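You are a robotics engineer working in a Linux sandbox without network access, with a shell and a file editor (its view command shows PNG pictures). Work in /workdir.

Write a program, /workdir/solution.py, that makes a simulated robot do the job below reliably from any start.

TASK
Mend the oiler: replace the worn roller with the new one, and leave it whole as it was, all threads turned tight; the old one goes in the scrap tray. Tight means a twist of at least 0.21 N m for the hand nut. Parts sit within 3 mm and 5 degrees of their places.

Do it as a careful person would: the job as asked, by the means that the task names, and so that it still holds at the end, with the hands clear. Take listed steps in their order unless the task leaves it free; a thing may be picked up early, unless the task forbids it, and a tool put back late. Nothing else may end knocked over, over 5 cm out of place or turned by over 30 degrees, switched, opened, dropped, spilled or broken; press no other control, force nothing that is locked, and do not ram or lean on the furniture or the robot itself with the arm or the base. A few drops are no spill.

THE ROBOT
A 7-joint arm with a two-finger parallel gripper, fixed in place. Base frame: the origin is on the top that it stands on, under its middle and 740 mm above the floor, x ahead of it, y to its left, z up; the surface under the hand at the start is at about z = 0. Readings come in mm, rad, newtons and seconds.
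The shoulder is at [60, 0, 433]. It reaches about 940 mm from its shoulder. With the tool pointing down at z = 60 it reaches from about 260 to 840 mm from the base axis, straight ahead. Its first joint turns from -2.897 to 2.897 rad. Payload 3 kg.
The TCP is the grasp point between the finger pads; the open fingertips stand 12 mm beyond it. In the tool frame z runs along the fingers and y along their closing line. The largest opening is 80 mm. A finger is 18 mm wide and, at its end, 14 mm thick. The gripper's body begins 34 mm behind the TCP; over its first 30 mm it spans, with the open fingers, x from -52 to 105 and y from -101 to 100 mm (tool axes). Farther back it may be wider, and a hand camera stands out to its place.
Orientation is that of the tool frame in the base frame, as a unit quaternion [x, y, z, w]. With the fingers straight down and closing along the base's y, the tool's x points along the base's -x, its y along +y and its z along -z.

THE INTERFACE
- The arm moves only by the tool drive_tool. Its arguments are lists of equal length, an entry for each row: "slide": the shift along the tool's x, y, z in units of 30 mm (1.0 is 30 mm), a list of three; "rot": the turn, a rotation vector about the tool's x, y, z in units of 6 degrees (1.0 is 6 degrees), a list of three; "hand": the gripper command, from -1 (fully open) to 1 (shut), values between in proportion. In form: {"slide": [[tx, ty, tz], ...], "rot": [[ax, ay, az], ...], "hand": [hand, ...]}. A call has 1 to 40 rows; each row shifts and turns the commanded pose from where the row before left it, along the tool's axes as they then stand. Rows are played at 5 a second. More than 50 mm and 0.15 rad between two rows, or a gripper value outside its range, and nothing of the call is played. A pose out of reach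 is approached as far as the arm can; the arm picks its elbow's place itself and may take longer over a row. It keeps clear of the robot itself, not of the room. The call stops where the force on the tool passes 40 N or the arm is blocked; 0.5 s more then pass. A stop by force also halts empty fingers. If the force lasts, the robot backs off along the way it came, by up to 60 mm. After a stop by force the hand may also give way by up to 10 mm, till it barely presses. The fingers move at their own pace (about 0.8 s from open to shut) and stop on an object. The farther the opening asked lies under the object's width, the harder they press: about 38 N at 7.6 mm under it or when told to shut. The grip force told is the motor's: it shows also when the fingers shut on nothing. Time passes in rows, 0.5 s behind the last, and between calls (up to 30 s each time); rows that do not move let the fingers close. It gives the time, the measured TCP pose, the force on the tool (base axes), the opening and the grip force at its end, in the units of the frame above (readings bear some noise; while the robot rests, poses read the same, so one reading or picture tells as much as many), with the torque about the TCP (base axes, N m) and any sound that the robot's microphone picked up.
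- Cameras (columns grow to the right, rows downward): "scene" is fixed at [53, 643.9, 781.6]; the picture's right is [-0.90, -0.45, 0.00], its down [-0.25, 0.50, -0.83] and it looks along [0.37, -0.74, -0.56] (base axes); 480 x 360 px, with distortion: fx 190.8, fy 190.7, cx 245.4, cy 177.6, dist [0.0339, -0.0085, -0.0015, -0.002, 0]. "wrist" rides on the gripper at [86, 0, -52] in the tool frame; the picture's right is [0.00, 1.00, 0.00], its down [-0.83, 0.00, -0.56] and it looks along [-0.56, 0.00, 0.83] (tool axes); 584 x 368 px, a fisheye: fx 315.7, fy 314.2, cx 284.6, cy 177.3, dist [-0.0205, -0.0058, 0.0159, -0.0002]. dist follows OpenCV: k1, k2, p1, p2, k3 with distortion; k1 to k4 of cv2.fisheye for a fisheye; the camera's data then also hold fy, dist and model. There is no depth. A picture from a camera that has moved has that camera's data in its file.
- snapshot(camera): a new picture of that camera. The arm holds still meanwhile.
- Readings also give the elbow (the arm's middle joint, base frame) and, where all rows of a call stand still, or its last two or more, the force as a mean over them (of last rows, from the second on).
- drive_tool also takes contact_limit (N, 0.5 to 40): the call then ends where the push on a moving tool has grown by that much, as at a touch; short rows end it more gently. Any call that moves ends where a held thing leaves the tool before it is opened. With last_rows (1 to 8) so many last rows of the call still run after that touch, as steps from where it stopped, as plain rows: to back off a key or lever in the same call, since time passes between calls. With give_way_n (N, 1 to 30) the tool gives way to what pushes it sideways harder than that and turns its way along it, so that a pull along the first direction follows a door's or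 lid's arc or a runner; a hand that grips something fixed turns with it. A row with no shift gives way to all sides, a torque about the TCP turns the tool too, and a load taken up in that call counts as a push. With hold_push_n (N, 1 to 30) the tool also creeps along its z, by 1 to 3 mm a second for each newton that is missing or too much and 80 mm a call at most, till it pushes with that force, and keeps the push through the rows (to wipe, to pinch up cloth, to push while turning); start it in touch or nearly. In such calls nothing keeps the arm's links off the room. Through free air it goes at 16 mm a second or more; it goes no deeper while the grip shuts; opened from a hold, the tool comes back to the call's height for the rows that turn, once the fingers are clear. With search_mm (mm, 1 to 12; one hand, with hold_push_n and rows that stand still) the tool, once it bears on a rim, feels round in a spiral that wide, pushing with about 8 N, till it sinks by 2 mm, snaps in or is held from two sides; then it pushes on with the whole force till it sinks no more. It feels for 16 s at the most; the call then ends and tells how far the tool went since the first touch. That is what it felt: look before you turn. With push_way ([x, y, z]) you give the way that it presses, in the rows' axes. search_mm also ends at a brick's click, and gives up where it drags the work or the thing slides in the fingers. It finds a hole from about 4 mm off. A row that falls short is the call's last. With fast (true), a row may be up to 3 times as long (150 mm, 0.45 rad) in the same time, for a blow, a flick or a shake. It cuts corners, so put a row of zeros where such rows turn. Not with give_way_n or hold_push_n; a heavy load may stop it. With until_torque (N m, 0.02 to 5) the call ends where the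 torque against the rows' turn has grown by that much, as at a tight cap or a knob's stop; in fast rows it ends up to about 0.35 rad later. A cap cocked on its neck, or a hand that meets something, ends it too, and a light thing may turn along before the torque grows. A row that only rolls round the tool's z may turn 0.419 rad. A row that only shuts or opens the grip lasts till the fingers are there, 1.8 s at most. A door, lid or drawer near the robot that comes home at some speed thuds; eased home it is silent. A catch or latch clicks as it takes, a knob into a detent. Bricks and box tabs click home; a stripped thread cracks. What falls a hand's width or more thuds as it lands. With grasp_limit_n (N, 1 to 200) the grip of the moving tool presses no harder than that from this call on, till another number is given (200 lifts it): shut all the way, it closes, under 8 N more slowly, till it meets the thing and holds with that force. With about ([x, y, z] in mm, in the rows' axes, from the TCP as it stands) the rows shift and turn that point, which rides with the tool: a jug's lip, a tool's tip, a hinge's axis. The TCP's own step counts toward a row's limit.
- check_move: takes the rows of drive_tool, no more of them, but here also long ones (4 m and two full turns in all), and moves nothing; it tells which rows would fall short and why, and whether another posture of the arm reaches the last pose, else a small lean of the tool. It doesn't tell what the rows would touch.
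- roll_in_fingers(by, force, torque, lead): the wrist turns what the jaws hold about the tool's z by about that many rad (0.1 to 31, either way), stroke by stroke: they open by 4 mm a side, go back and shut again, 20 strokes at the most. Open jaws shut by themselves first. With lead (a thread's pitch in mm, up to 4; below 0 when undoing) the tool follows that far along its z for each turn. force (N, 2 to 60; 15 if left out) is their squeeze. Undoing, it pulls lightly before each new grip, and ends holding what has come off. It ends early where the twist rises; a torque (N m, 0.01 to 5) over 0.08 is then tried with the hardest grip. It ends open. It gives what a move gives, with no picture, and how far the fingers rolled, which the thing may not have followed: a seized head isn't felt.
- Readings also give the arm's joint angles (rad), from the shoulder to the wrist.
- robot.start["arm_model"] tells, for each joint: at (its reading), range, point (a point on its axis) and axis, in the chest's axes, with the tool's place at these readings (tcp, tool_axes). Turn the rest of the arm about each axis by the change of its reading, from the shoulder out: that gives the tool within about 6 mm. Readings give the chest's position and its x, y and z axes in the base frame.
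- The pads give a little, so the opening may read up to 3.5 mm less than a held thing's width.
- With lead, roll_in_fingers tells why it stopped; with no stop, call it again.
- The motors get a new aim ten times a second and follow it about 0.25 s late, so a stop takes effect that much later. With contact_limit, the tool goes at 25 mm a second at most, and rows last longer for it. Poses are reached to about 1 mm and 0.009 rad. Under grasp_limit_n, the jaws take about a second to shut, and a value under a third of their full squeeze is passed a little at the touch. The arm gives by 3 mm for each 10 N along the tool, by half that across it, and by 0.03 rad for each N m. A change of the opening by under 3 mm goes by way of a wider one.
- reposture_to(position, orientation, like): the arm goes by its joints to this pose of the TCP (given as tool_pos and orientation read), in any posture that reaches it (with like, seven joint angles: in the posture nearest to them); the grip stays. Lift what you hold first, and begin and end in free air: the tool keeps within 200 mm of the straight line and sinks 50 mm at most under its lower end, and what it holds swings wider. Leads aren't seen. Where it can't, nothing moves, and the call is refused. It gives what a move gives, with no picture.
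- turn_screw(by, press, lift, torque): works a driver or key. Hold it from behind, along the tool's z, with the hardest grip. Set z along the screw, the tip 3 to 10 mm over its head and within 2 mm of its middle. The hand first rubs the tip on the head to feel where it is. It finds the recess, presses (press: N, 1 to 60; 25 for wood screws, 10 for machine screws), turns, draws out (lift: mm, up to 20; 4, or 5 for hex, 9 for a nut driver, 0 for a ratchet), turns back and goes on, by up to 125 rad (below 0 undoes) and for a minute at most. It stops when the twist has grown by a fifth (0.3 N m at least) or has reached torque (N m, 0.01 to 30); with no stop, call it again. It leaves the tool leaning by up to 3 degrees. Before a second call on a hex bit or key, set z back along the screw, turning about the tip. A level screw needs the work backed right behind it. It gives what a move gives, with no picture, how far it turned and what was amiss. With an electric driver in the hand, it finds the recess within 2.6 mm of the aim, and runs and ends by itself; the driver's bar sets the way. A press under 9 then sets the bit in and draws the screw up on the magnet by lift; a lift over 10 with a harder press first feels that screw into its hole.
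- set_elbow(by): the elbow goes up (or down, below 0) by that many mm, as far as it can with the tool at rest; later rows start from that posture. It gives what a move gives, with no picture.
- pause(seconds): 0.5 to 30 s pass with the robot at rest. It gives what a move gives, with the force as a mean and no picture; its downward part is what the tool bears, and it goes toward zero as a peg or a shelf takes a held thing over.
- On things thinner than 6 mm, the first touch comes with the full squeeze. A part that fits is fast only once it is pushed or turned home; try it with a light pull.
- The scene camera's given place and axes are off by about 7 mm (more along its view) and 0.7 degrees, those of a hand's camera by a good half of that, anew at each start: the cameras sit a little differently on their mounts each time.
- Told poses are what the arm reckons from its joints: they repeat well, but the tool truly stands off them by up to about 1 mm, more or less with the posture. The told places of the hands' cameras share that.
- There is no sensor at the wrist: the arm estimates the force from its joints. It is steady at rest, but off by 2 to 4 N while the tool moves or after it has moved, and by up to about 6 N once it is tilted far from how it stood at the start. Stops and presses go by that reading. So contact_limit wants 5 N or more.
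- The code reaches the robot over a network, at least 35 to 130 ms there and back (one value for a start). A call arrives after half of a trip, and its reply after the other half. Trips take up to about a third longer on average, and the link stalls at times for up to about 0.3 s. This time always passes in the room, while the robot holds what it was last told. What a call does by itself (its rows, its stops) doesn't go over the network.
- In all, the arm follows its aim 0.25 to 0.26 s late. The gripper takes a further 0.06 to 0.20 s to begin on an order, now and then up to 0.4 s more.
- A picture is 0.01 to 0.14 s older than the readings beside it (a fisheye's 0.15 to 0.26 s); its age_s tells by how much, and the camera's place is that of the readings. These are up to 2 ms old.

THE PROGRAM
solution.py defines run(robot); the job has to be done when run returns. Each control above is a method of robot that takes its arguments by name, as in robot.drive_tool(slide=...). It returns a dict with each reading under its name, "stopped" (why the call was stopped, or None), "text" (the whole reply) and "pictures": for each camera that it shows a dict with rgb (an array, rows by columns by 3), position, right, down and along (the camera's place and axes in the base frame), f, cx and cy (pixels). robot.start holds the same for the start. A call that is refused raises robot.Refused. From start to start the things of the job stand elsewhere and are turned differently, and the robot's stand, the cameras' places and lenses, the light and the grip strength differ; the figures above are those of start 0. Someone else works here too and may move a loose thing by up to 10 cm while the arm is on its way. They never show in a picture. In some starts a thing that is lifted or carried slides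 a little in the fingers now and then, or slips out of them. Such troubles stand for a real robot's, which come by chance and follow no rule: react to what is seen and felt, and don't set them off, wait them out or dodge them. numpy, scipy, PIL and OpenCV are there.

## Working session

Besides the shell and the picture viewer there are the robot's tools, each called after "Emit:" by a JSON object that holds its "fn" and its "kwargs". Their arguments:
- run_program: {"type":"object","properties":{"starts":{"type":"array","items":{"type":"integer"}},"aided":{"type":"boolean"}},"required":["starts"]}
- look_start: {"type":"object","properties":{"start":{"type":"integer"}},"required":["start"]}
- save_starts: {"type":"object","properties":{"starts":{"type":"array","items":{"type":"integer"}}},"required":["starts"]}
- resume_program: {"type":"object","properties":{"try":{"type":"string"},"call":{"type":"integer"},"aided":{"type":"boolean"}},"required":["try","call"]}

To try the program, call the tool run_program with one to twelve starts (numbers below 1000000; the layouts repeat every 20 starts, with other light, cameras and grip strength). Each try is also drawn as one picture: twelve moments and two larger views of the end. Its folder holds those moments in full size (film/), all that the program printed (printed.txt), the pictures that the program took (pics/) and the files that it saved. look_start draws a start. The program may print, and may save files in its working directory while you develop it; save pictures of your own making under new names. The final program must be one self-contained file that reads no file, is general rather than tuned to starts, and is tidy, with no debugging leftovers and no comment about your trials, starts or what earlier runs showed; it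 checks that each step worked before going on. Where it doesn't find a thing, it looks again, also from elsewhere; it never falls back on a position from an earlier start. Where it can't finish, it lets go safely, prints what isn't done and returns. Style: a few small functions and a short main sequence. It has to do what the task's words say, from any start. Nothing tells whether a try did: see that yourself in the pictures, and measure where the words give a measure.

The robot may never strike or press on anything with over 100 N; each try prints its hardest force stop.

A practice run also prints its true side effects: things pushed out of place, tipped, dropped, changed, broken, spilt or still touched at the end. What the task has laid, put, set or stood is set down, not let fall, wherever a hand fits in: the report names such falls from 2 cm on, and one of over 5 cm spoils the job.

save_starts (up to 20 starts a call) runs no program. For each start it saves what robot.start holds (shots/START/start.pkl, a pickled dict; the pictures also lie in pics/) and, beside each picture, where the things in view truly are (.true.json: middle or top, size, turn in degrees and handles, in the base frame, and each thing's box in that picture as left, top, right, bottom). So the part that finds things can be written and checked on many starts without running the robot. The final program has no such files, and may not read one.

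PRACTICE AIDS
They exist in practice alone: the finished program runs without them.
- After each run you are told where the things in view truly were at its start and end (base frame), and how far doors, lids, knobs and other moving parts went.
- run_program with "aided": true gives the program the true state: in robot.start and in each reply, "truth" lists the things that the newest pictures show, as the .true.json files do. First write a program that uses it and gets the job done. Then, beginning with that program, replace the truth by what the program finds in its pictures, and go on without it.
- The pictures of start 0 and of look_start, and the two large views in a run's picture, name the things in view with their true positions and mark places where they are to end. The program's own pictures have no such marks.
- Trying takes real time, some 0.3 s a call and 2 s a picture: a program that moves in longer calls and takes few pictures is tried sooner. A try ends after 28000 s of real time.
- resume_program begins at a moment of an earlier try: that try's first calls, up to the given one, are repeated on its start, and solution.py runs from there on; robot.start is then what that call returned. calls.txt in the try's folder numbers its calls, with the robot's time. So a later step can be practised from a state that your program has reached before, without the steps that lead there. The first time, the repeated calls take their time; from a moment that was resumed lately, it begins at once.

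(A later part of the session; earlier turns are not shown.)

```bash
cd /workdir && cat src/c_arm.py src/d_site.py
```

```text
# ---------------------------------------------------------------- moving

SHOULDER = np.array([60, 0, 0])
SHOULDER_HEIGHT, WRIST_BEHIND, WRIST_ASIDE, STRETCH = 433, 207, 88, 708


def stretch(T):
    """How far from the shoulder the wrist has to be for a hand pose."""
    way = inv(T)[:3] @ np.r_[SHOULDER[:2], SHOULDER_HEIGHT, 1]
    return np.hypot(way[2] + WRIST_BEHIND, norm(way[:2]) - WRIST_ASIDE)


def within_reach(T):
    """The pose, drawn in towards the robot if it lies too far out."""
    inward = pose(*pose(yaw=bearing(SHOULDER - T[:3, 3]))[:2, 0])
    for _ in range(300):
        if stretch(T) <= STRETCH:
            break
        T = inward @ T
    return T


def polar(T):
    """Radius, azimuth, height and wrist twist of a hand pose, and what is left of its turn."""
    x, y, z = T[:3, 3] - SHOULDER
    azimuth, heading = bearing((x, y)), bearing(T[:3, 1]) - 90
    twist = (azimuth - heading + 225) % 360 - 225
    return np.array([np.hypot(x, y), azimuth, z, twist]), pose(yaw=-heading) @ pose(*-T[:3, 3]) @ T


def path(A, B, step, turn=8):
    """Poses from A to B that go round the robot and keep the wrist within its range."""
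    (a, tilt_a), (b, tilt_b) = polar(A), polar(B)
    change, tilt = b - a, step_between(tilt_a, tilt_b)
    length = norm([change[0], np.radians(change[1]) * max(a[0], b[0]), change[2]])
    count = int(np.ceil(max(1, length / step, (abs(change[1] - change[3]) + norm(tilt)) / turn)))
    poses = []
    for share in np.linspace(0, 1, count + 1)[1:]:
        radius, azimuth, z, twist = a + share * change
        poses.append(pose(*SHOULDER, azimuth) @ pose(radius, 0, z, -twist) @ tilt_a @ nudge(share * tilt))
    return [within_reach(T) for T in poses]


class Arm:
    """The arm and gripper: aim is the commanded pose, tool the measured one."""

    def __init__(self, robot):
        self.robot, self.opening = robot, 80
        self.note(robot.start)
        self.aim = self.tool

    def note(self, reply):
        self.reply, self.gap = reply, reply["finger_gap"]
        self.tool = pose(*reply["tool_pos"])
        self.tool[:3, :3] = Rotation.from_quat(reply["orientation"]).as_matrix()

    def rows(self, poses):
        """Rows through the poses, rounded as finely as the arm takes them, and the pose where they end."""
        aim, steps = self.aim, np.zeros((len(poses), 6))
        for step, T in zip(steps, poses):
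            exact = step_between(aim, T)
            step[:] = np.r_[exact[:3].round(1), np.degrees(np.radians(exact[3:]).round(3))]
            aim = aim @ nudge(step)
        return {"slide": (steps[:, :3] / 30).tolist(), "rot": (steps[:, 3:] / 6).tolist(),
                "hand": [1 - self.opening / 40] * len(poses)}, aim

    def play(self, poses, **options):
        """Go through the poses; tell whether the arm got to the last one."""
        for first in range(0, len(poses), 40):
            rows, self.aim = self.rows(poses[first:first + 40])
            self.note(self.robot.drive_tool(**rows, **options))
            if self.reply["stopped"] or "out of reach" in self.reply["text"] or "search_mm" in options:
                self.aim = self.tool
                return False
        return True

    def go(self, *goals, step=45):
        """Move through free air."""
        self.aim = self.aim @ nudge(step_between(self.aim, self.tool) / 2)
        poses = [self.aim]
        for goal in goals:
            poses += path(poses[-1], within_reach(goal), step)
        if not self.play(poses[1:] + poses[-1:]):
            raise Mishap("the arm was stopped on its way")

    def feel(self, goal, limit, step=5):
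        """Go to a pose, or straight up by a height, minding contact; tell whether the way was free."""
        goal = raised(self.aim, goal) if np.isscalar(goal) else goal
        return self.play(path(self.aim, goal, step, 1), contact_limit=limit)

    def grip(self, opening):
        self.opening = min(80, opening)
        self.play([self.aim])

    def roll_left(self, way):
        """How far the wrist can still roll one way: clockwise from above is 1."""
        twist, joint = polar(self.aim)[0][3], np.degrees(self.reply["joint angles"][6])
        return min(90 - joint, 105 - twist) if way > 0 else max(-180 - joint, -195 - twist)

    def spin(self, angle, lead=0):
        """Roll about the fingers, clockwise from above, advancing by a thread's lead."""
        shares = np.linspace(0, 1, int(abs(angle) / 23) + 2)[1:]
        if not self.play([self.aim @ pose(z=lead * share * angle / 360, yaw=share * angle) for share in shares]):
            raise Mishap("the wrist was stopped in a turn")

    def unwind(self):
        """Work near the base swings the elbow round; take it back over the top, high in the air."""
        if abs(self.reply["joint angles"][2]) > 1.5:
            azimuth = np.radians(polar(self.aim)[0][1])
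            above = hand_pose(*SHOULDER[:2] + 430 * np.array([np.cos(azimuth), np.sin(azimuth)]), 420,
                              np.degrees(azimuth))
            self.go(raised(self.aim, 420 - self.aim[2, 3]), above)
            with suppress(self.robot.Refused):
                self.note(self.robot.reposture_to(position=self.reply["tool_pos"],
                                                  orientation=self.reply["orientation"],
                                                  like=[azimuth, 0, 0, 2, 0, 1.1, 0]))
                self.aim = self.tool

    def can_reach(self, goal):
        if not -205 < polar(goal)[0][3] < 115 or stretch(goal) > STRETCH - 3:
            return False
        above = within_reach(raised(goal, max(0, 200 - goal[2, 3])))
        rows, _ = self.rows(path(self.aim, above, 100, 25) + path(above, goal, 100))
        return "would fall short" not in self.robot.check_move(**rows)


# ---------------------------------------------------------------- the work place

# patch, level: the size of the coloured patch that gives a thing away, and its height over the origin.
# rest: the origin's height on the bench. play: how the thing may shift and turn between the fingers.
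# entry: how high over its seat it first meets the posts or studs.
Kind = namedtuple("Kind", "shape colour patch level rest turns width grips play seat entry")
LEAN = 26
SPARE_GRIPS = [hand_pose(x, 0, 6 + abs(roll) / 5, 0, lean, roll)
               for roll in (0, 18, -18) for lean in (LEAN, 10, -10) for x in (0, -30, 30)]
FELT = Kind(ROLLER, "cream", (104, 40), 0, 21, (0, 180), 39.7, [hand_pose(-34, 0, 6.5, 0, LEAN)] + SPARE_GRIPS,
            (4, 0.5, 2, 3, 3, 0.5), pose(z=37), 86)
HAND_NUT = Kind(NUT, "red", (30, 27), 2, 10.5, (0, 45, -45, 90, -90, 135, -135, 180), 27.1, [hand_pose(z=4)],
                (2, 0.5, 0.7, 0.5, 2, 0.01), pose(80, 0, 124.5), 12.5)
KINDS = {
    "first nut": HAND_NUT._replace(seat=pose(-80, 0, 124.5)),
    "second nut": HAND_NUT,
    "oil bar": Kind(BAR, "metal", (184, 47), -26, 35, (0, 180), 29.8,
                    [hand_pose(0, 0, 1, 0, LEAN), hand_pose(z=2)], (2, 0.5, 2, 0.5, 3, 3), pose(z=137), 24),
    "pressure roller": FELT._replace(colour="blue", grips=[hand_pose(-5, 0, 6.5, 0, 8)] + SPARE_GRIPS,
                                     seat=pose(z=79), entry=44),
    "worn roller": FELT._replace(colour="brown"),
    "new roller": FELT,
    "scrap tray": Kind(TRAY, "red", (190, 120), 30, 0, (0, 180), *[None] * 5),
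}
CELL, CELLS = 5, 260
LEVELS = (280, 230, 180, 140, 110, 85, 65, 50, 38, 26, 14, 0)


def facing(T, turns, heading=None):
    """Of a symmetric thing's poses, the one nearest to a heading; by default, one that suits the wrist."""
    heading = bearing(T[:3, 3] - SHOULDER) + 30 if heading is None else heading
    return max((T @ pose(yaw=turn) for turn in turns), key=lambda T: T[:, 0] @ pose(yaw=heading)[:, 0])


class Site:
    """What is known of the oiler, the loose things and the room around them."""

    def __init__(self, robot):
        self.arm = Arm(robot)
        self.correction = np.eye(4)
        self.oiler, self.relief = None, np.full((CELLS, CELLS), LEVELS[0], np.float32)
        self.seated = ["worn roller", "pressure roller", "oil bar", "first nut", "second nut"]
        self.loose, self.slack = {}, dict.fromkeys(KINDS, 0)
        self.held, self.in_hand = None, None

    def seat(self, name):
        return self.oiler @ KINDS[name].seat

    def holds(self):
        return self.held is not None and self.arm.gap > KINDS[self.held].width - 8

    def assembly(self, without=None):
        return sum((shifted(KINDS[name].shape, KINDS[name].seat[:3, 3]) for name in self.seated if name != without),
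                   FRAME)

    def things(self):
        return [(self.assembly(), self.oiler)] + [(KINDS[name].shape, T) for name, T in self.loose.items()]

    # ---- pictures

    def look(self):
        """Take a picture; if a thing is held, measure how it lies in the hand and blank it out."""
        picture = self.arm.robot.snapshot(camera="wrist")["pictures"]["wrist"]
        view = View(picture, self.arm.gap, self.arm.tool)
        view.mount(self.correction)
        self.camera_in_tool = inv(view.tool) @ view.camera
        if self.held:
            self.gauge(view)
        return view

    def gauge(self, view):
        """A held thing may have slid, or swung about the line between the fingers."""
        if not self.holds():
            raise Mishap("it slipped out of the fingers")
        kind, fits = KINDS[self.held], []
        for swing, widen in [(0, 1), (0, 3)] + [(swing * side, 2) for swing in (10, 22, 35, 50) for side in SIDES]:
            fits.append(locate(view, kind.shape, view.tool @ pose(pitch=swing) @ self.in_hand,
                               widen * np.array(kind.play)))
            if fits[-1][1] > 0.65:
                break
        place, support = max(fits, key=lambda fit: fit[1] + 0.05 * (fit is fits[0]))
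        if support < 0.45:
            raise Mishap("it cannot be made out between the fingers")
        self.in_hand = inv(view.tool) @ place
        view.blind |= view.silhouette(kind.shape, place, 4)

    def viewpoint(self, point, heading, lean, distance):
        """The hand pose from which the camera looks straight at a point."""
        camera = hand_pose(heading=heading, lean=lean) @ self.camera_in_tool
        return hand_pose(*(point - camera[:3, 3] - distance * camera[:3, 2]), heading, lean)

    def look_at(self, point, distance, turn=0, leans=(LEAN, 10, -5)):
        heading = bearing(point - SHOULDER) + turn
        for lean, further in product(leans, (0, 100, 200)):
            goal = self.viewpoint(point, heading, lean, distance + further)
            if self.headroom(goal, self.hand_points()) > 15 and self.arm.can_reach(goal):
                self.travel(goal)
                break
        return self.look()

    def spot_oiler(self, view):
        """Two red nuts, as far apart as the studs, with the oiler's outline under them."""
        nuts = [T[:3, 3] for T, length, width, _ in view.patches("red", 127) if 17 < width and length < 42]
        fits = [locate(view, self.assembly(), pose(*(a + b)[:2] / 2, yaw=bearing(a - b)), (5, 5, 5, 0.5, 0.5, 2))
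                for a, b in combinations(nuts, 2) if abs(norm(a - b) - 160) < 14]
        T, support = max(fits, key=lambda fit: fit[1], default=(None, 0))
        return facing(pose(*T[:2, 3], yaw=bearing(T[:, 0])), (0, 180)) if support > 0.45 else None

    def spot(self, name, view):
        """Where the picture shows a loose thing, or None; of several, the nearest to its last place."""
        kind = KINDS[name]
        last = self.loose.get(name, self.oiler)[:2, 3]
        others = [T[:2, 3] for other, T in self.loose.items() if other != name and KINDS[other].shape is kind.shape]
        guesses = [raised(T, -kind.level) for T, *size, bench in view.patches(kind.colour, kind.rest + kind.level)
                   if np.allclose(size, kind.patch, rtol=0.2, atol=5) and bench > 0.3
                   and all(norm(T[:2, 3] - other) > 15 for other in others)]
        for guess in sorted(guesses, key=lambda T: norm(T[:2, 3] - last)):
            T, support = locate(view, kind.shape, guess, (4, 4, 0.5, 0.2, 0.2, 0.01 if kind.shape is NUT else 2))
            if support > 0.5:
                return facing(T, kind.turns, bearing(self.loose[name][:, 0]) if name in self.loose else None)
        return None

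    def search(self, name):
        """Look for a loose thing where it last was, then in widening rounds."""
        last = self.loose.get(name, self.oiler)[:3, 3] * [1, 1, 0]
        rounds = [last + radius * pose(yaw=yaw)[:3, 0]
                  for radius, yaws in ((170, 90), (400, 45)) for yaw in range(0, 360, yaws)]
        for point, distance, turn in [(last, 260, 0), (last, 400, -80)] + [(point, 380, 0) for point in rounds]:
            place = self.spot(name, self.look_at(point, distance, turn))
            if place is not None:
                self.loose[name] = place
                return
        raise Mishap(f"the {name} was not found")

    # ---- room

    def cell(self, points):
        index = np.rint((points[..., :2] - self.oiler[:2, 3]) / CELL + CELLS / 2).astype(int).clip(0, CELLS - 1)
        return index[..., 0], index[..., 1]

    def carve(self, view):
        """Map how high unknown things may stand: wherever the bench shows through, there is air."""
        ground = self.oiler[:2, 3] + CELL * (np.indices((CELLS, CELLS)).transpose(1, 2, 0) - CELLS / 2)
        clear = np.any([view.colours["wood"]] + [view.silhouette(*thing, 5) for thing in self.things()], 0)
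        clear = cv2.medianBlur(np.uint8(clear), 3) > 0
        for level in LEVELS:
            points = np.dstack([ground, np.full((CELLS, CELLS), level)])
            free, seen = view.lookup(clear, view.pixels(apply(inv(view.camera), points)))
            self.relief[free & seen] = np.minimum(self.relief[free & seen], level)

    def heights(self, margin, without=None):
        """The height of everything on the bench, widened by a margin."""
        heights = self.relief.copy()
        for shape, place in self.things():
            if place is not without:
                points = apply(place, cloud(shape, 4))
                np.maximum.at(heights, self.cell(points), points[:, 2])
        size = 2 * round(margin / CELL) + 1
        heights = cv2.dilate(heights, cv2.getStructuringElement(cv2.MORPH_ELLIPSE, (size, size)))
        return np.where(heights > 0, heights + 3, -10)

    def hand_points(self, gap=None):
        points = [hand_cloud(gap or self.arm.opening, 12), cloud(WRIST, 30)]
        return np.vstack(points + ([apply(self.in_hand, cloud(KINDS[self.held].shape, 12))] if self.held else []))

    def headroom(self, tools, points, margin=10, without=None):
        """How far the points, riding on each hand pose, stay above what is under them."""
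        points = apply(np.array(tools), points)
        return (points[..., 2] - self.heights(margin, without)[self.cell(points)]).min(-1)

    def travel(self, goal):
        """Go up, across at a height that clears everything, and down to the goal."""
        start = self.arm.aim
        level = max(start[2, 3], goal[2, 3])
        start, above = (within_reach(raised(T, level - T[2, 3])) for T in (start, goal))
        lift = max(0, 12 - self.headroom([start] + path(start, above, 20), self.hand_points(), 15).min())
        self.arm.go(raised(start, lift), raised(above, lift), goal, step=25 if self.held else 45)


# ---------------------------------------------------------------- the survey

def find_oiler(site):
    """Turn the camera about; failing that, try again from above the bench that was seen."""
    arm = site.arm
    spot = arm.tool[:3, 3]
    for _ in range(3):
        bench = [spot[:2]]
        for turn in (None, 0, 70, -70, -110, 150):
            if turn is not None:
                arm.go(hand_pose(*spot[:2], 430, bearing(spot - SHOULDER) + turn, 10))
            view = site.look()
            site.oiler = site.spot_oiler(view)
            if site.oiler is not None:
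                return
            bench += list(view.on_level(np.argwhere(view.colours["wood"])[::100, ::-1], 0))
        middle = np.median(bench, 0) - SHOULDER[:2]
        spot = SHOULDER + np.r_[middle * np.clip(norm(middle), 400, 550) / norm(middle), 0]
    raise Mishap("the oiler was not found")


def calibrate(site, views):
    """Fit the oiler's place and the camera's true seat on the hand to several pictures."""
    shape, spread = site.assembly(), np.array([3, 3, 6, 0.6, 0.6, 0.6, 10, 10, 0.5, 0.05, 0.05, 3])
    for view in views:
        view.mount(site.correction)
    numbers = align(views, shape, lambda view, x: inv(view.camera @ nudge(x[:6])) @ site.oiler @ nudge(x[6:]),
                    spread, (14, 10, 6, 4, 3, 2, 2))
    site.correction, site.oiler = site.correction @ nudge(numbers[:6]), site.oiler @ nudge(numbers[6:])
    for view in views:
        view.mount(site.correction)
    places = [inv(view.camera) @ site.oiler for view in views]
    if np.median([view.support(T, *outline(shape, T), 2) for view, T in zip(views, places)]) < 0.5:
        raise Mishap("the oiler's outline does not fit the pictures")


def survey(site):
    """Find the oiler, the new roller and the tray, and map the free room."""
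    find_oiler(site)
    top, radial = raised(site.oiler, 110)[:3, 3], bearing(site.oiler[:3, 3] - SHOULDER)
    site.arm.go(raised(site.arm.aim, 20))
    views = []
    for turn, lean, distance in ((-85, 25, 360), (0, 25, 360), (85, 25, 360), (170, 25, 360),
                                 (160, 5, 230), (70, 34, 190), (-10, 0, 220), (-80, 10, 210)):
        goal = site.viewpoint(top, radial + turn, lean, distance)
        if site.arm.can_reach(goal):
            site.arm.go(goal)
            views.append(site.look())
    calibrate(site, views)
    for name, view in product(("new roller", "scrap tray"), views):
        if name not in site.loose and (place := site.spot(name, view)) is not None:
            site.loose[name] = place
    for view in views:
        site.carve(view)
    for name in {"new roller", "scrap tray"} - set(site.loose):
        site.search(name)
```

```bash
cd /workdir && cat src/e_job.py; cat dev/debug.py; cat mk.sh; cat dev/ed.py; cat dev/blk.sh; cat dev/sec.sh; cat dev/fits.py
```

```text
# ---------------------------------------------------------------- where things can go

def seat_for(site, name, in_hand):
    """A part's seat, turned so that the arm reaches it; None if the hand would not fit in."""
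    kind = KINDS[name]
    frame = apply(in_hand @ inv(kind.seat), cloud(FRAME[1:], 3))
    if (abs(in_hand[1, 2]) > 0.14 or within(PALM + fingers(kind.width + 20), frame)
            or within(CAMERA, apply(inv(CAMERA_SEAT), frame))):
        return None
    seats = (site.seat(name) @ pose(yaw=turn) for turn in kind.turns)
    return next((seat for seat in seats if site.arm.can_reach(seat @ inv(in_hand))), None)


def place_in_tray(site, name, in_hand):
    """A place in the scrap tray that the arm reaches, as near its middle as may be; or None."""
    places = (site.loose["scrap tray"] @ pose(x, y, 4 + KINDS[name].rest, turn)
              for x, y in [(0, 0), (10, 0), (-10, 0), *product((16, -16), (9, -9))] for turn in (0, 180))
    return next((place for place in places if site.arm.can_reach(place @ inv(in_hand))), None)


def place_on_bench(site, name, in_hand):
    """The handiest free place on the bench, with room to take the thing up again; or None."""
    kind = KINDS[name]
    body, hand = cloud(kind.shape, 12), hand_cloud(80, 25)
    points = np.vstack([body + [0, 0, 2]] + [apply(grip, hand) for grip in (inv(in_hand), kind.grips[0])])
    places = np.array([site.oiler @ pose(x, y) for x, y in product(range(-400, 401, 20), repeat=2)])
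    places[:, 2, 3] = kind.rest
    spots = places[:, :2, 3]
    cost = norm(spots - site.oiler[:2, 3], axis=1) + 3 * np.maximum(0, abs(norm(spots, axis=1) - 520) - 100)
    for other, place in site.loose.items():
        cost += 2 * np.maximum(0, (200 if other == "new roller" else 110) - norm(spots - place[:2, 3], axis=1))
    cost += 150 * (site.heights(75)[site.cell(spots)] > 0)
    free = (site.headroom(places, points, 20) > 0) & (norm(spots, axis=1) > 380)
    return next((place for place in places[free][np.argsort(cost[free])[:40]]
                 if site.arm.can_reach(place @ inv(in_hand))), None)


# ---------------------------------------------------------------- taking and putting down

def choose_grip(site, name, destination):
    """A thing's pose and a grip on it; if there is one, such that it can go on to its destination."""
    kind, seated = KINDS[name], name in site.seated
    place = site.seat(name) if seated else site.loose[name]
    hand, second_best = site.hand_points(kind.width + 24), None
    for grip, turn in product(kind.grips[:1] if seated else kind.grips, kind.turns):
        goal = place @ pose(yaw=turn) @ grip
        if (seated or site.headroom(goal, hand, 5, without=place) > 0) and site.arm.can_reach(goal):
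            if seated or destination(site, name, inv(grip)) is not None:
                return place @ pose(yaw=turn), grip
            second_best = second_best or (place @ pose(yaw=turn), grip)
    if second_best is None:
        for turn in range(170, -110, -45):
            site.carve(site.look_at(place[:3, 3], 400, turn, (-5, 10, LEAN)))
        raise Mishap("there is no room for the hand")
    return second_best


def confirm(site, name, place):
    """Check in a fresh picture that a loose thing still lies there; return its refined pose."""
    shape = KINDS[name].shape
    found, support = locate(site.look(), shape, place, (3, 3, 0.5, 0.2, 0.2, 0.01 if shape is NUT else 1.5))
    if support < 0.55 or norm(step_between(place, found)) > 14:
        raise Mishap(f"the {name} is not where it was")
    return pose(*found[:2, 3], place[2, 3], bearing(found[:, 0]))


def release(site, height):
    site.arm.grip(KINDS[site.held].width + 18)
    site.held = None
    if not site.arm.feel(height, 15):
        raise Mishap("the hand did not come clear")


def lift(site, name, in_hand, height):
    """Shut the fingers on a thing, lift it, and see how it lies in them."""
    arm, start = site.arm, site.arm.aim
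    arm.grip(0)
    if abs(arm.gap - KINDS[name].width) > 4:
        raise Mishap("the fingers did not close on it")
    site.held, site.in_hand = name, in_hand
    if not arm.feel(height, 20):
        if site.holds():
            arm.feel(start, 10)
        release(site, height)
        raise Mishap("it did not come free")
    site.loose.pop(name, None)
    site.seated = [other for other in site.seated if other != name]
    site.look()


def take(site, name, destination):
    arm, kind = site.arm, KINDS[name]
    place, grip = choose_grip(site, name, destination)
    site.travel(raised(place @ grip, kind.entry + 15 if name in site.seated else 70))
    arm.grip(kind.width + 24)
    if name in site.loose:
        place = confirm(site, name, place)
    arm.go(raised(place @ grip, arm.aim[2, 3] - (place @ grip)[2, 3] - 5))
    if not arm.feel(place @ grip, 10):
        raise Mishap("the hand met something on its way down")
    lift(site, name, inv(arm.tool) @ place, kind.entry + 6 if name in site.seated else 45)


def levelled(in_hand):
    """How a thing will lie in the hand once the bench has swung it back from a steep slant."""
    lean = bearing((-in_hand[2, 2], in_hand[0, 2]))
    return pose(pitch=lean - np.clip(lean, -12, 32)) @ in_hand


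def set_down(site, place):
    """Lower the held thing from above a place until it rests there, and let go."""
    arm, name = site.arm, site.held
    goal = place @ inv(levelled(site.in_hand))
    arm.go(raised(goal, arm.aim[2, 3] - goal[2, 3] - 5), step=15)
    arm.feel(raised(goal, -2), 8)
    if arm.tool[2, 3] > goal[2, 3] + 6:
        raise Mishap("something lies in the way")
    site.loose[name] = place
    release(site, 30)


def park(site):
    place = place_on_bench(site, site.held, levelled(site.in_hand))
    if place is None:
        raise Mishap("there is no free place on the bench")
    site.travel(raised(place @ inv(levelled(site.in_hand)), 55))
    site.look()
    set_down(site, place)


def fetch(site, name, destination):
    """Get a thing into the hand in a way that suits its destination, and return that place."""
    for _ in range(4):
        if not site.held:
            take(site, name, destination)
        place = destination(site, name, site.in_hand)
        if place is not None:
            return place
        park(site)
    raise Mishap("no grip was found that suits")


# ---------------------------------------------------------------- fitting parts

TRIAL_SHIFTS = [(0, 0), (0, 0), (0.9, 0), (-0.9, 0), (0, 0.9), (0, -0.9)]
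PITCH, THREAD, TIGHT = 1.25, 7.5, 0.38


def height_over(site, seat):
    """How high the held part still is over its seat, at its highest end."""
    points = cloud(KINDS[site.held].shape, 50)
    return (apply(inv(seat) @ site.arm.tool @ site.in_hand, points) - points)[:, 2].max()


def line_up(site, seat):
    """Bring the held part over its seat, and judge both from the same picture."""
    site.travel(raised(seat @ inv(site.in_hand), KINDS[site.held].entry + 14))
    oiler, support = locate(site.look(), site.assembly(), site.oiler, (0.7, 0.7, 0.4, 0.05, 0.05, 0.15))
    if seat_for(site, site.held, site.in_hand) is None:
        raise Mishap("it lies too far askew in the fingers")
    step = step_between(site.oiler, oiler) * [1, 1, 0, 0, 0, 1]
    return site.oiler @ nudge(step) @ inv(site.oiler) @ seat if support > 0.5 and norm(step) < 2.5 else seat


def hang_in(site, rim):
    """Dip one end of a roller into its slot, feel along for the end wall, and lower the other end."""
    arm, corner = site.arm, pose(-69.7, 0, -21)
    rim, grip = rim @ corner, inv(site.in_hand @ corner)
    arm.go(rim @ pose(2.5, 0, 6, pitch=-4.5) @ grip, step=5)
    if arm.feel(-11, 8, step=2):
        arm.feel(rim @ pose(-4, 0, -5, pitch=-4.5) @ grip, 5, step=0.5)
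        wall = step_between(rim, arm.tool @ inv(grip))[0]
        if arm.feel(rim @ pose(wall + 0.4, 0, -5) @ grip, 10, step=2):
            arm.feel(-4, 10, step=2)


def slip_on(site, tip):
    """Lower the bar or a nut over the studs; a nut that bears on the tip is felt round till it sinks."""
    arm, is_nut = site.arm, KINDS[site.held].shape is NUT
    arm.go(raised(tip, 5) @ inv(site.in_hand), step=5)
    arm.feel(-12 if is_nut else -13, 8, step=2)
    if is_nut and height_over(site, tip) > -3:
        arm.play([arm.aim] * 2, hold_push_n=8, search_mm=3.5, push_way=(-arm.tool[2, :3]).tolist())


def enter(site, seat):
    """Start the held part into its slots or over its studs."""
    kind = KINDS[site.held]
    for shift in TRIAL_SHIFTS:
        start = hang_in if kind.shape is ROLLER else slip_on
        start(site, line_up(site, seat) @ pose(*shift, kind.entry))
        site.look()
        if height_over(site, seat) < kind.entry - (2.5 if kind.shape is NUT else 4):
            return
        if not site.arm.feel(22, 25):
            break
    raise Mishap("it would not go in")


def off_seat(site, name):
    """Look at a part in the oiler; return its shift and turn from its seat, or None if it is not there."""
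    kind, seat = KINDS[name], site.seat(name)
    view = site.look_at(seat[:3, 3], 210, 70)
    around = shifted(site.assembly(without=name), -kind.seat[:3, 3])
    spread = (1.5, 1.5, 4, 1, 1, 0.01 if kind.shape is NUT else 1)
    found, support = locate(view, kind.shape, seat, spread, around)
    return step_between(seat, found) if support > 0.5 else None


def is_seated(site, name):
    error = off_seat(site, name)
    return error is not None and norm(error[:3]) < 3.5 and norm(error[3:]) < 4


def fit(site, name):
    """Put a roller or the bar in its seat."""
    if name not in site.seated:
        seat = fetch(site, name, seat_for)
        enter(site, seat)
        site.arm.feel((seat @ inv(site.in_hand))[2, 3] - 3 - site.arm.aim[2, 3], 10)
        site.look()
        if height_over(site, seat) > 6:
            raise Mishap("it stuck on the way down")
        site.seated.append(name)
        release(site, KINDS[name].entry + 10)
    if not is_seated(site, name):
        take(site, name, seat_for)
        raise Mishap("it did not sit right")


# ---------------------------------------------------------------- the nuts

def straddle(site, name):
    """Put the open fingers round a nut on its stud, with the wrist in the middle of its range."""
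    arm, kind = site.arm, KINDS[name]
    centre = raised(site.seat(name), site.slack[name])[:3, 3]
    goal = pose(*centre, bearing(centre - SHOULDER) + 45) @ kind.grips[0]
    site.travel(raised(goal, 30))
    arm.grip(kind.width + 12)
    arm.go(raised(goal, 22))
    if not arm.feel(goal, 10):
        raise Mishap("the hand met something on its way down")


def stroke(site, name, way, squeeze):
    """Wind the wrist back with open fingers, grip a nut and turn it: on if way is 1, off if it is -1."""
    arm, width = site.arm, KINDS[name].width
    arm.grip(width + 12)
    arm.spin(arm.roll_left(-way))
    arm.grip(width - squeeze)
    if abs(arm.gap - width) > 4:
        raise Mishap("the fingers did not close on it")
    angle = min(arm.roll_left(way), (site.slack[name] - 0.3) * 360 / PITCH) if way > 0 else arm.roll_left(way)
    arm.spin(angle, PITCH if way > 0 or site.slack[name] < THREAD else 0)
    site.slack[name] = min(site.slack[name] - angle * PITCH / 360, THREAD + 0.5)


def unscrew(site, name):
    arm = site.arm
    straddle(site, name)
    for _ in range(16):
        stroke(site, name, -1, 20)
        if site.slack[name] > THREAD + 0.1:
            start = arm.aim
            if arm.feel(4, 8, step=1):
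                return lift(site, name, inv(KINDS[name].grips[0]), 18)
            arm.go(start)
    raise Mishap("it did not come off its stud")


def tighten(site, name):
    """Turn a nut until the wrist feels it come tight."""
    arm, site.slack[name] = site.arm, 0.5
    for _ in range(6):
        straddle(site, name)
        arm.note(arm.robot.roll_in_fingers(by=8, force=25, lead=PITCH, torque=TIGHT))
        arm.aim, arm.opening = arm.tool, arm.gap
        is_tight = "rose to the torque" in (arm.reply["stopped"] or "")
        arm.feel(30, 15)
        if is_tight:
            return
    raise Mishap("it did not come tight")


def screw_on(site, name):
    if name not in site.seated:
        enter(site, fetch(site, name, seat_for))
        site.seated.append(name)
        site.slack[name] = THREAD
        release(site, 20)
    straddle(site, name)
    while site.slack[name] > 0.5:
        stroke(site, name, 1, 4)
    site.arm.grip(KINDS[name].width + 12)
    site.arm.feel(30, 15)
    tighten(site, name)
    if not is_seated(site, name):
        raise Mishap("it did not run down its stud")


# ---------------------------------------------------------------- the job

def lay_aside(site, name):
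    if name in site.seated:
        unscrew(site, name) if KINDS[name].shape is NUT else take(site, name, place_on_bench)
    if site.held:
        park(site)


def scrap(site, name):
    place = fetch(site, name, place_in_tray)
    site.travel(raised(place @ inv(site.in_hand), 70))
    tray = site.loose["scrap tray"]
    site.loose["scrap tray"] = confirm(site, "scrap tray", tray)
    set_down(site, site.loose["scrap tray"] @ inv(tray) @ place)


def get_clear(site):
    arm = site.arm
    if not site.holds():
        arm.grip(arm.gap + 15)
    arm.feel(max(10, 175 - arm.tool[2, 3]), 25)


def recover(site, name):
    """Get clear, and find out afresh where things are."""
    if site.held and not site.holds():
        last = site.arm.tool @ site.in_hand
        site.held, site.loose[name] = None, pose(*last[:2, 3], KINDS[name].rest, bearing(last[:, 0]))
    get_clear(site)
    if name == "worn roller":
        site.search("scrap tray")
    if site.held:
        return
    by_oiler = name in site.seated or norm((site.loose[name] - site.seat(name))[:2, 3]) < 25
    error = off_seat(site, name) if by_oiler else None
    site.seated = [other for other in site.seated if other != name]
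    if error is not None:
        site.loose.pop(name, None)
        site.seated.append(name)
        site.slack[name] = np.clip(error[2], 0, THREAD)
    else:
        site.search(name)


def persist(site, step, name):
    for _ in range(6):
        try:
            if not site.held:
                site.arm.unwind()
            return step(site, name)
        except Mishap as trouble:
            print(f"The {name}: {trouble}.")
            recover(site, name)
    raise Mishap(f"the {name} could not be dealt with")


def give_up(site):
    """Put down what the hand holds, and leave the hand up in the air."""
    with suppress(Mishap):
        if site.holds():
            park(site)
    get_clear(site)


JOB = [(lay_aside, "first nut"), (lay_aside, "second nut"), (lay_aside, "oil bar"), (lay_aside, "pressure roller"),
       (scrap, "worn roller"), (fit, "new roller"), (fit, "pressure roller"), (fit, "oil bar"),
       (screw_on, "second nut"), (screw_on, "first nut")]


def run(robot):
    site, to_do = Site(robot), list(JOB)
    try:
        survey(site)
        while to_do:
            persist(site, *to_do[0])
            to_do.pop(0)
        print("The oiler is mended.")
    except Mishap as trouble:
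        give_up(site)
        print(f"Stopped: {trouble}. Not done:", ", ".join(f"{step.__name__} {name}" for step, name in to_do))


# ======== practice wrapper
import pickle as _pk, time as _tm, builtins as _bi, traceback as _tb
np.set_printoptions(suppress=True,precision=2,linewidth=250)
_S={'n':0,'t0':_tm.time(),'truth':None,'calls':0,'log':open('log.txt','w')}
def _l(*a): _bi.print(*a,file=_S['log']); _S['log'].flush()
def print(*a): _bi.print(*a); _l('PRINT',*a)
class _Spy:
    def __init__(s,r): s._r=r; s.start=r.start; s.Refused=r.Refused; s.last=r.start
    def __getattr__(s,k):
        f=getattr(s._r,k)
        def g(**kw):
            r=f(**kw); _S['calls']+=1
            if k=='snapshot':
                _S['truth']=r.get('truth'); p=dict(r['pictures'][kw['camera']]); p['truth']=r.get('truth'); p['gap']=s.last['finger_gap']
                p['T']=pose(*s.last['tool_pos']); p['T'][:3,:3]=Rotation.from_quat(s.last['orientation']).as_matrix()
                st=_S.get('site')
                if st: p['state']={a:getattr(st,a,None) for a in('correction','oiler','seated','loose','held','in_hand')}
                p['rgb']=cv2.imencode('.webp',p['rgb'],[cv2.IMWRITE_WEBP_QUALITY,101])[1]
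                _pk.dump(p,open(f"v{_S['n']:03d}.pkl",'wb')); _l(f"       PIC {_S['n']}"); _S['n']+=1
            elif k=='check_move':
                if 'would fall short' in r['text']: _l('       check:',r['text'][:110])
            else:
                s.last=r; o={a:b for a,b in kw.items() if a not in('slide','rot','hand')}
                _l(f"{r['clock']:6.1f} #{_S['calls']} {k[:5]} n{len(kw.get('hand',[]))}",*o.values(),r['tool_pos'],'F',r['wrist_force'],'Tz',r['torque'][2],'gap',r['finger_gap'],r['finger_force'],(r['stopped'] or '')[:90],('OUT' if 'out of reach' in r['text'] else ''),'q37',r['joint angles'][2],r['joint angles'][6],[l[:150] for l in r['text'].split('\n') if 'sound' in l or 'heard' in l or 'rolled' in l or 'first touch' in l] or '')
            return r
        return g
def _p(T): return None if T is None else np.r_[T[:3,3],Rotation.from_matrix(T[:3,:3]).as_euler('ZYX',degrees=True)]
def _truth(name):
    name={'first nut':'hand nut','second nut':'hand nut'}.get(name,name)
    return [(t.get('centre'),t.get('yaw'),t.get('tilt')) for t in _S['truth'] or [] if t['name']==name]
_locate=locate
def locate(view,shape,guess,spread,*a):
    T,q=_locate(view,shape,guess,spread,*a); nm={id(ROLLER):'ROLLER',id(BAR):'BAR',id(NUT):'NUT',id(TRAY):'TRAY'}.get(id(shape),'oiler')
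    _S.setdefault('fits',[]).append((_S['n']-1,nm,guess,T,q,spread)); _pk.dump(_S['fits'],open('fits.pkl','wb'))
    _l('       locate',nm,_p(T),'moved',step_between(guess,T),'q',round(q,2)); return T,q
_init=Site.__init__
def _i(s,r): _init(s,r); _S['site']=s
Site.__init__=_i
_gauge=Site.gauge
def _g(site,view):
    _gauge(site,view); _l('       INHAND',site.held,step_between(inv(KINDS[site.held].grips[0]),site.in_hand),'oil',_p(inv(site.oiler)@site.arm.tool@site.in_hand),'truth',_truth(site.held) or '')
Site.gauge=_g
def _wrap(fn):
    f=globals().get(fn)
    if f is None: return
    def g(site,*a,**k):
        _l('==',fn,[x for x in a if isinstance(x,str)],f"real {_tm.time()-_S['t0']:.0f}")
        try: r=f(site,*a,**k)
        except Mishap as e: _l('!! MISHAP in',fn,':',e); raise
        if fn=='calibrate': _l('   FIX',step_between(np.eye(4),site.correction),'OILER',_p(site.oiler))
        if fn=='survey': _l('   LOOSE',{n:_p(T) for n,T in site.loose.items()}); _pk.dump((site.relief,site.oiler[:2,3]-CELL*CELLS/2,site.heights(5)),open('relief.pkl','wb'))
        if fn in('is_seated','off_seat'): _l('   SEATED',r)
        return r
    g.__name__=fn; globals()[fn]=g
for _f in 'find_oiler calibrate survey take park enter line_up hang_in slip_on unscrew is_seated off_seat tighten straddle recover persist'.split(): _wrap(_f)
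_ho=height_over
def height_over(site,seat):
    h=_ho(site,seat); _l('   HEIGHT',round(h,1),'part',_p(inv(seat)@site.arm.tool@site.in_hand)); return h
_ti=tighten
def tighten(site,name):
    _ti(site,name)
    if not VERIFY: return
    arm=site.arm
    def yaw():
        site.look(); s=site.seat(name)[:2,3]
        return [(t[0][2],t[1]) for t in _truth(name) if norm(t[0][:2]-s)<10]
    y0=yaw(); straddle(site,name); arm.grip(0); arm.play([arm.aim]*3); t0=arm.reply['torque'][2]
    arm.spin(60); arm.play([arm.aim]*3); t1=arm.reply['torque'][2]; arm.grip(40); arm.play([arm.aim]*3); t2=arm.reply['torque'][2]; arm.feel(30,15)
    _l('   VERIFY',y0,yaw(),t0,t1,t2)
VERIFY=True
_run=run
def run(robot):
    try: _run(_Spy(robot))
    except Exception: _l(_tb.format_exc()); raise
    _bi.print('END real',round(_tm.time()-_S['t0']),'cpu',round(_tm.process_time()))
#!/bin/sh
cd /workdir; cat src/*.py $1 > solution.py; python3 -m pyflakes solution.py 2>/dev/null; python3 -c "import ast;ast.parse(open('solution.py').read())"; wc -l solution.py
def sub(f,a,b):
    f='/workdir/src/'+{'a':'a_base','b':'b_view','c':'c_arm','d':'d_site','e':'e_job'}[f]+'.py' if len(f)==1 else f
    s=open(f).read(); assert s.count(a)==1,(f,a,s.count(a)); open(f,'w').write(s.replace(a,b))
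def between(f,a,b,new):
    f='/workdir/src/'+{'a':'a_base','b':'b_view','c':'c_arm','d':'d_site','e':'e_job'}[f]+'.py' if len(f)==1 else f
    s=open(f).read(); assert s.count(a)==1,(f,a,s.count(a)); i=s.index(a); j=s.index(b,i+1) if b else len(s); open(f,'w').write(s[:i]+new+s[j:])
#!/bin/sh
# blk.sh run pattern occurrence lines width
awk -v n="$2" -v k="${3:-1}" -v m="${4:-40}" 'index($0,n)>0{c++} c>=k&&p<m{print;p++}' /workdir/runs/$1/log.txt | grep -v "check:\|PIC" | sed 's/stopped in row \([0-9]*\): the force on the tool changed by.*q37/CONTACT@\1 q37/; s/  */ /g; s/q37 [^ ]* [^ ]*//' | cut -c1-${5:-190}
#!/bin/sh
# sec.sh run name step_occurrence lines
awk -v n="$2" -v k="${3:-1}" -v m="${4:-40}" 'index($0,"== persist [\x27" n)==1{c++} c>=k&&p<m{print;p++}' /workdir/runs/$1/log.txt | grep -v "check:" | cut -c1-${5:-190}
# fits.py run scale cols pic pic ...   (draws the fits made in those pictures)
from v import *
SH={'ROLLER':ROLLER,'BAR':BAR,'NUT':NUT,'TRAY':TRAY}
def getview(run,n):
    p=L(f'/workdir/runs/{run}/v{n:03d}.pkl'); v=View(p,p['gap'],p['T']); v.mount(p['state']['correction']); v.state=p['state']; return v
def asm(v): return sum((shifted(KINDS[n].shape,KINDS[n].seat[:3,3]) for n in v.state['seated']),FRAME)
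if __name__=='__main__':
    sc,cols=float(sys.argv[1]),int(sys.argv[2]); ims=[]
    for a in sys.argv[3:]:
        run,ns=a.split(':'); F=L(f'/workdir/runs/{run}/fits.pkl')
        for n in map(int,ns.split(',')):
            v=getview(run,n); it={f[1]:f for f in F if f[0]==n}
            ims.append(draw(v,[(SH.get(k) or asm(v),f[3]) for k,f in it.items()],sc,f'{run}:{n} '+' '.join(f'{f[4]:.2f}' for f in it.values())))
    cv2.imwrite('/workdir/pics/a.png',stack(ims,cols))
```

```bash
cd /workdir && for s in 0 1 3 4 5 7 8 9 11 13 14 19; do echo "--- $s"; cat runs/015_start$s/printed.txt | cut -c1-150 | head -14; done
```

```text
--- 0
The new roller: there is no room for the hand.
The new roller: it cannot be made out between the fingers.
The new roller: it stuck on the way down.
The new roller: it cannot be made out between the fingers.
The new roller: it stuck on the way down.
The new roller: it lies too far askew in the fingers.
Stopped: the new roller could not be dealt with. Not done: fit new roller, fit pressure roller, fit oil bar, screw_on second nut, screw_on first nut
END real 862 cpu 52
--- 1
The new roller: it cannot be made out between the fingers.
The new roller: it stuck on the way down.
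The new roller: something lies in the way.
The new roller: something lies in the way.
The new roller: something lies in the way.
The new roller: something lies in the way.
Stopped: the new roller could not be dealt with. Not done: fit new roller, fit pressure roller, fit oil bar, screw_on second nut, screw_on first nut
END real 685 cpu 30
--- 3
The new roller: it stuck on the way down.
The new roller: it cannot be made out between the fingers.
The new roller: it cannot be made out between the fingers.
The new roller: it stuck on the way down.
The new roller: something lies in the way.
The new roller: something lies in the way.
Stopped: the new roller could not be dealt with. Not done: fit new roller, fit pressure roller, fit oil bar, screw_on second nut, screw_on first nut
END real 787 cpu 45
--- 4
The first nut: something lies in the way.
The new roller: it cannot be made out between the fingers.
The pressure roller: it stuck on the way down.
The pressure roller: something lies in the way.
The pressure roller: something lies in the way.
The pressure roller: the arm was stopped on its way.
The pressure roller: there is no room for the hand.
The pressure roller: it stuck on the way down.
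Stopped: the pressure roller could not be dealt with. Not done: fit pressure roller, fit oil bar, screw_on second nut, screw_on first nut
END real 865 cpu 45
--- 5
The new roller: it cannot be made out between the fingers.
The new roller: it cannot be made out between the fingers.
The new roller: it cannot be made out between the fingers.
The new roller: it stuck on the way down.
The new roller: it lies too far askew in the fingers.
The new roller: something lies in the way.
Stopped: the new roller could not be dealt with. Not done: fit new roller, fit pressure roller, fit oil bar, screw_on second nut, screw_on first nut
END real 688 cpu 38
--- 7
The worn roller: the arm was stopped on its way.
The worn roller: there is no room for the hand.
The worn roller: there is no room for the hand.
The worn roller: there is no room for the hand.
The worn roller: the scrap tray is not where it was.
Stopped: the scrap tray was not found. Not done: scrap worn roller, fit new roller, fit pressure roller, fit oil bar, screw_on second nut, screw_on fi
END real 923 cpu 57
--- 8
The new roller: it stuck on the way down.
The new roller: it lies too far askew in the fingers.
The new roller: it stuck on the way down.
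The new roller: it lies too far askew in the fingers.
The new roller: it stuck on the way down.
The new roller: it lies too far askew in the fingers.
Stopped: the new roller could not be dealt with. Not done: fit new roller, fit pressure roller, fit oil bar, screw_on second nut, screw_on first nut
END real 756 cpu 43
--- 9
The new roller: it stuck on the way down.
The new roller: it stuck on the way down.
The new roller: it lies too far askew in the fingers.
The new roller: it stuck on the way down.
The new roller: it stuck on the way down.
The new roller: it lies too far askew in the fingers.
Stopped: the new roller could not be dealt with. Not done: fit new roller, fit pressure roller, fit oil bar, screw_on second nut, screw_on first nut
END real 874 cpu 57
--- 11
The new roller: it lies too far askew in the fingers.
The pressure roller: it stuck on the way down.
The pressure roller: it stuck on the way down.
The pressure roller: it stuck on the way down.
The pressure roller: it stuck on the way down.
The pressure roller: it stuck on the way down.
The pressure roller: it stuck on the way down.
Stopped: the pressure roller could not be dealt with. Not done: fit pressure roller, fit oil bar, screw_on second nut, screw_on first nut
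END real 986 cpu 63
--- 13
The new roller: it cannot be made out between the fingers.
The new roller: it cannot be made out between the fingers.
The new roller: it stuck on the way down.
The new roller: something lies in the way.
The new roller: something lies in the way.
The new roller: something lies in the way.
Stopped: the new roller could not be dealt with. Not done: fit new roller, fit pressure roller, fit oil bar, screw_on second nut, screw_on first nut
END real 733 cpu 37
--- 14
The new roller: it stuck on the way down.
The new roller: there is no free place on the bench.
The new roller: there is no free place on the bench.
The new roller: there is no free place on the bench.
The new roller: there is no free place on the bench.
The new roller: there is no free place on the bench.
Stopped: the new roller could not be dealt with. Not done: fit new roller, fit pressure roller, fit oil bar, screw_on second nut, screw_on first nut
END real 584 cpu 23
--- 19
The pressure roller: it stuck on the way down.
The pressure roller: it stuck on the way down.
The pressure roller: something lies in the way.
The pressure roller: it stuck on the way down.
The pressure roller: it stuck on the way down.
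The pressure roller: it stuck on the way down.
Stopped: the pressure roller could not be dealt with. Not done: fit pressure roller, fit oil bar, screw_on second nut, screw_on first nut
END real 983 cpu 68
```

```bash
cd /workdir && dev/blk.sh 015_start7 "persist ['worn" 1 110 200
```

```text
== persist ['worn roller'] real 456
== take ['worn roller'] real 456
 294.3 #168 drive n13 [515.8, 146.0, 145.2] F [-1.9, -1.4, 2.4] Tz -0.05 gap 57.8 0.0  
 295.2 #169 drive n1 [515.8, 145.9, 145.2] F [-1.7, -0.6, 2.2] Tz 0.04 gap 63.6 0.0  
 296.2 #170 drive n2 [515.9, 144.9, 139.6] F [-0.5, -0.5, 2.1] Tz -0.35 gap 63.6 0.1  
 300.8 #171 drive n20 10 [515.9, 145.3, 43.6] F [-0.1, 0.2, 3.0] Tz -0.04 gap 63.6 0.0  
 302.5 #172 drive n1 [516.2, 144.9, 43.7] F [0.5, 1.0, 2.3] Tz 0.02 gap 39.7 39.6  
 306.9 #173 drive n19 20 [515.7, 145.3, 136.3] F [0.7, -1.4, -2.1] Tz -0.2 gap 39.7 38.5  
 locate ROLLER [550. 145.82 129.51 0.19 0.5 -0.32] moved [ 0.45 0.43 -0.41 -0.35 0.28 0.31] q 0.79
 INHAND worn roller [ 0.33 0.45 -0.14 -0.12 0.26 0.03] oil [ 0.23 0.44 129.15 0.19 0.51 -0.37] truth [([550.0, 145.0, 129.0], 0.0, 0)]
 312.2 #176 drive n29 [754.1, 216.7, 171.0] F [0.2, 1.4, -0.5] Tz -0.11 gap 0.0 30.4 stopped in row 20: the held thing left the tool; the commanded pose is now the measured on  ['heard: thud']
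PRINT The worn roller: the arm was stopped on its way.
== recover ['worn roller'] real 478
 313.2 #177 drive n1 [754.1, 216.8, 171.1] F [0.5, 0.3, -0.6] Tz 0.0 gap 14.9 0.0  
 314.2 #178 drive n2 25 [753.4, 216.4, 180.5] F [1.5, -1.1, -0.7] Tz -0.23 gap 14.9 0.2  
 318.9 #180 drive n20 [757.1, 212.9, 269.3] F [0.6, -0.6, 0.4] Tz 0.0 gap 14.9 0.1  
 locate TRAY [846.98 241.42 0.3 1.28 -0.04 -0.09] moved [-1.96 -1.22 0.3 -0.09 -0.04 0.1 ] q 0.74
 321.7 #183 drive n7 [702.5, 231.5, 178.4] F [-1.4, 1.3, -0.1] Tz -0.06 gap 14.9 0.1  
 326.3 #186 drive n18 [730.3, 243.7, 319.0] F [0.2, -0.4, 0.3] Tz -0.13 gap 14.9 0.0  
 330.9 #189 drive n18 [756.8, 199.3, 257.9] F [-0.5, -0.4, -0.7] Tz -0.03 gap 14.9 0.0  
 333.9 #192 drive n10 [629.1, 348.0, 379.1] F [-0.1, 0.0, 1.4] Tz -0.13 gap 14.9 0.1  
 336.2 #195 drive n7 [564.6, 242.4, 298.5] F [0.5, -0.3, 1.6] Tz -0.12 gap 14.9 0.1  
 339.0 #198 drive n9 [733.5, 71.9, 299.2] F [0.0, 0.4, 0.5] Tz -0.28 gap 14.9 0.1  
 locate ROLLER [731.93 234.06 21.48 94.72 -0.04 0.04] moved [ 1.76 -1.36 0.48 0.04 -0.04 1.96] q 0.49
 locate ROLLER [733.29 233.82 21.12 92.8 -0.11 -0.03] moved [ 2.57 -1.9 0.12 -0.03 -0.11 1.72] q 0.48
 locate ROLLER [733.12 233.92 21.24 92.81 -0.02 0.08] moved [ 2.49 -3.68 0.24 0.08 -0.02 0.09] q 0.49
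 344.4 #203 drive n14 [576.8, 492.9, 333.9] F [0.2, 1.2, 0.2] Tz 0.0 gap 14.9 0.0  
 347.6 #206 drive n10 [442.3, 515.4, 397.8] F [0.5, 0.4, 1.4] Tz -0.18 gap 14.9 0.0  
 locate ROLLER [729.07 238. 21.53 94.98 -0.22 0.05] moved [ 5.58 -13.81 0.53 0.05 -0.22 -0.16] q 0.65
== take ['worn roller'] real 533
 354.1 #209 drive n24 [816.9, 254.4, 328.3] F [0.7, 1.5, 1.4] Tz 0.14 gap 14.9 0.1  
 357.0 #212 drive n9 [802.7, 185.8, 327.7] F [0.1, 1.6, 0.0] Tz 0.06 gap 14.9 0.0  
 360.3 #215 drive n11 [756.8, 74.1, 293.9] F [-0.1, 0.0, -0.7] Tz -0.08 gap 14.9 0.1  
 363.1 #218 drive n9 [633.3, 102.2, 293.2] F [1.5, 0.3, 0.0] Tz -0.17 gap 14.9 0.0  
 366.0 #221 drive n9 [565.5, 209.0, 293.9] F [1.9, 1.1, -0.5] Tz -0.06 gap 14.9 0.0  
 369.1 #224 drive n10 [541.0, 368.9, 372.1] F [0.6, 0.1, 0.5] Tz -0.12 gap 14.9 0.1  
 372.1 #227 drive n10 [700.9, 399.9, 293.5] F [0.5, 1.0, 0.3] Tz -0.27 gap 14.9 0.0  
!! MISHAP in take : there is no room for the hand
PRINT The worn roller: there is no room for the hand.
== recover ['worn roller'] real 569
 373.5 #229 drive n1 [700.7, 400.2, 293.7] F [0.2, 1.3, 0.0] Tz -0.25 gap 30.0 0.0  
 374.4 #230 drive n2 25 [700.7, 400.1, 304.1] F [-0.5, 0.3, 0.5] Tz -0.13 gap 30.0 0.1  
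 378.8 #232 drive n18 [777.7, 219.6, 269.0] F [1.1, 1.4, 2.3] Tz -0.01 gap 30.0 0.1  
 locate TRAY [846.43 241.11 0.11 1.23 -0.12 -0.19] moved [-3.19 -1.35 0.11 -0.19 -0.12 -0.18] q 0.7
 381.7 #235 drive n7 [698.8, 225.5, 177.5] F [-0.3, 1.0, 0.2] Tz -0.14 gap 30.0 0.0  
 386.2 #238 drive n18 [727.4, 239.1, 318.9] F [-0.7, -0.9, -0.5] Tz -0.27 gap 30.0 0.0  
 390.9 #241 drive n18 [752.3, 196.3, 256.8] F [-0.3, 1.3, 0.9] Tz -0.11 gap 30.0 0.1  
 393.4 #244 drive n8 [660.2, 364.5, 287.5] F [0.5, -0.5, -0.5] Tz -0.09 gap 30.0 0.0  
 395.8 #247 drive n7 [560.6, 237.5, 299.7] F [1.2, 1.0, 2.5] Tz -0.06 gap 30.0 0.1  
 398.5 #250 drive n9 [730.8, 66.4, 299.0] F [0.0, 0.5, 1.2] Tz -0.12 gap 30.0 0.0  
 locate ROLLER [732.26 234.35 21.1 94.8 0.02 -0.06] moved [-4.63 -0.48 0.1 -0.07 0.02 2.64] q 0.47
 locate ROLLER [732.13 234.73 21.09 95.25 0.06 -0.03] moved [-3.74 1.6 0.09 -0.03 0.06 0.72] q 0.48
 locate ROLLER [732.21 234.31 20.92 94.74 -0.14 0.1 ] moved [-4.23 0.99 -0.08 0.1 -0.14 0.16] q 0.47
 404.0 #255 drive n14 [572.7, 487.7, 334.3] F [-0.5, 0.5, -0.6] Tz -0.06 gap 30.0 0.0  
 406.9 #258 drive n10 [440.6, 509.5, 398.4] F [1.0, 0.3, 2.0] Tz -0.18 gap 30.0 0.0  
 locate ROLLER [728.86 237.83 21.04 94.91 -0.09 -0.04] moved [ 5.98 -13.91 0.04 -0.04 -0.09 0.58] q 0.65
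== take ['worn roller'] real 620
 413.5 #261 drive n24 [815.9, 253.7, 326.9] F [0.7, -0.2, 0.5] Tz -0.01 gap 30.0 0.1  
 416.4 #264 drive n9 [801.9, 184.9, 327.1] F [0.9, 1.0, 0.1] Tz -0.16 gap 30.0 0.1  
 419.6 #267 drive n11 [756.9, 73.9, 292.9] F [0.9, 1.4, 0.6] Tz -0.01 gap 30.0 0.1  
 422.5 #270 drive n9 [633.3, 101.7, 293.1] F [0.0, 0.5, 1.0] Tz -0.09 gap 30.0 0.1  
 425.4 #273 drive n9 [565.3, 209.1, 292.5] F [-0.2, 1.5, 0.9] Tz -0.12 gap 30.0 0.0  
 428.3 #276 drive n9 [592.8, 333.2, 293.1] F [1.4, 1.5, 0.7] Tz 0.1 gap 30.0 0.2  
 431.1 #279 drive n9 [700.7, 400.8, 293.2] F [-0.5, 1.1, 0.7] Tz 0.21 gap 30.0 0.0  
!! MISHAP in take : there is no room for the hand
PRINT The worn roller: there is no room for the hand.
== recover ['worn roller'] real 651
 432.4 #281 drive n1 [700.8, 400.7, 293.3] F [-0.4, 1.4, 0.1] Tz 0.15 gap 44.9 0.0  
 433.4 #282 drive n2 25 [700.7, 400.7, 303.8] F [-1.2, 0.4, 0.4] Tz -0.07 gap 44.9 0.1  
 437.8 #284 drive n18 [777.1, 218.6, 268.5] F [0.9, 0.3, 0.2] Tz -0.07 gap 44.9 0.1  
 locate TRAY [846.26 240.93 0.17 1.17 -0.15 -0.25] moved [-3. -1.26 0.17 -0.25 -0.15 -0.08] q 0.7
 440.6 #287 drive n7 [698.2, 225.7, 178.6] F [0.3, 0.5, 0.3] Tz -0.16 gap 44.9 0.0  
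```

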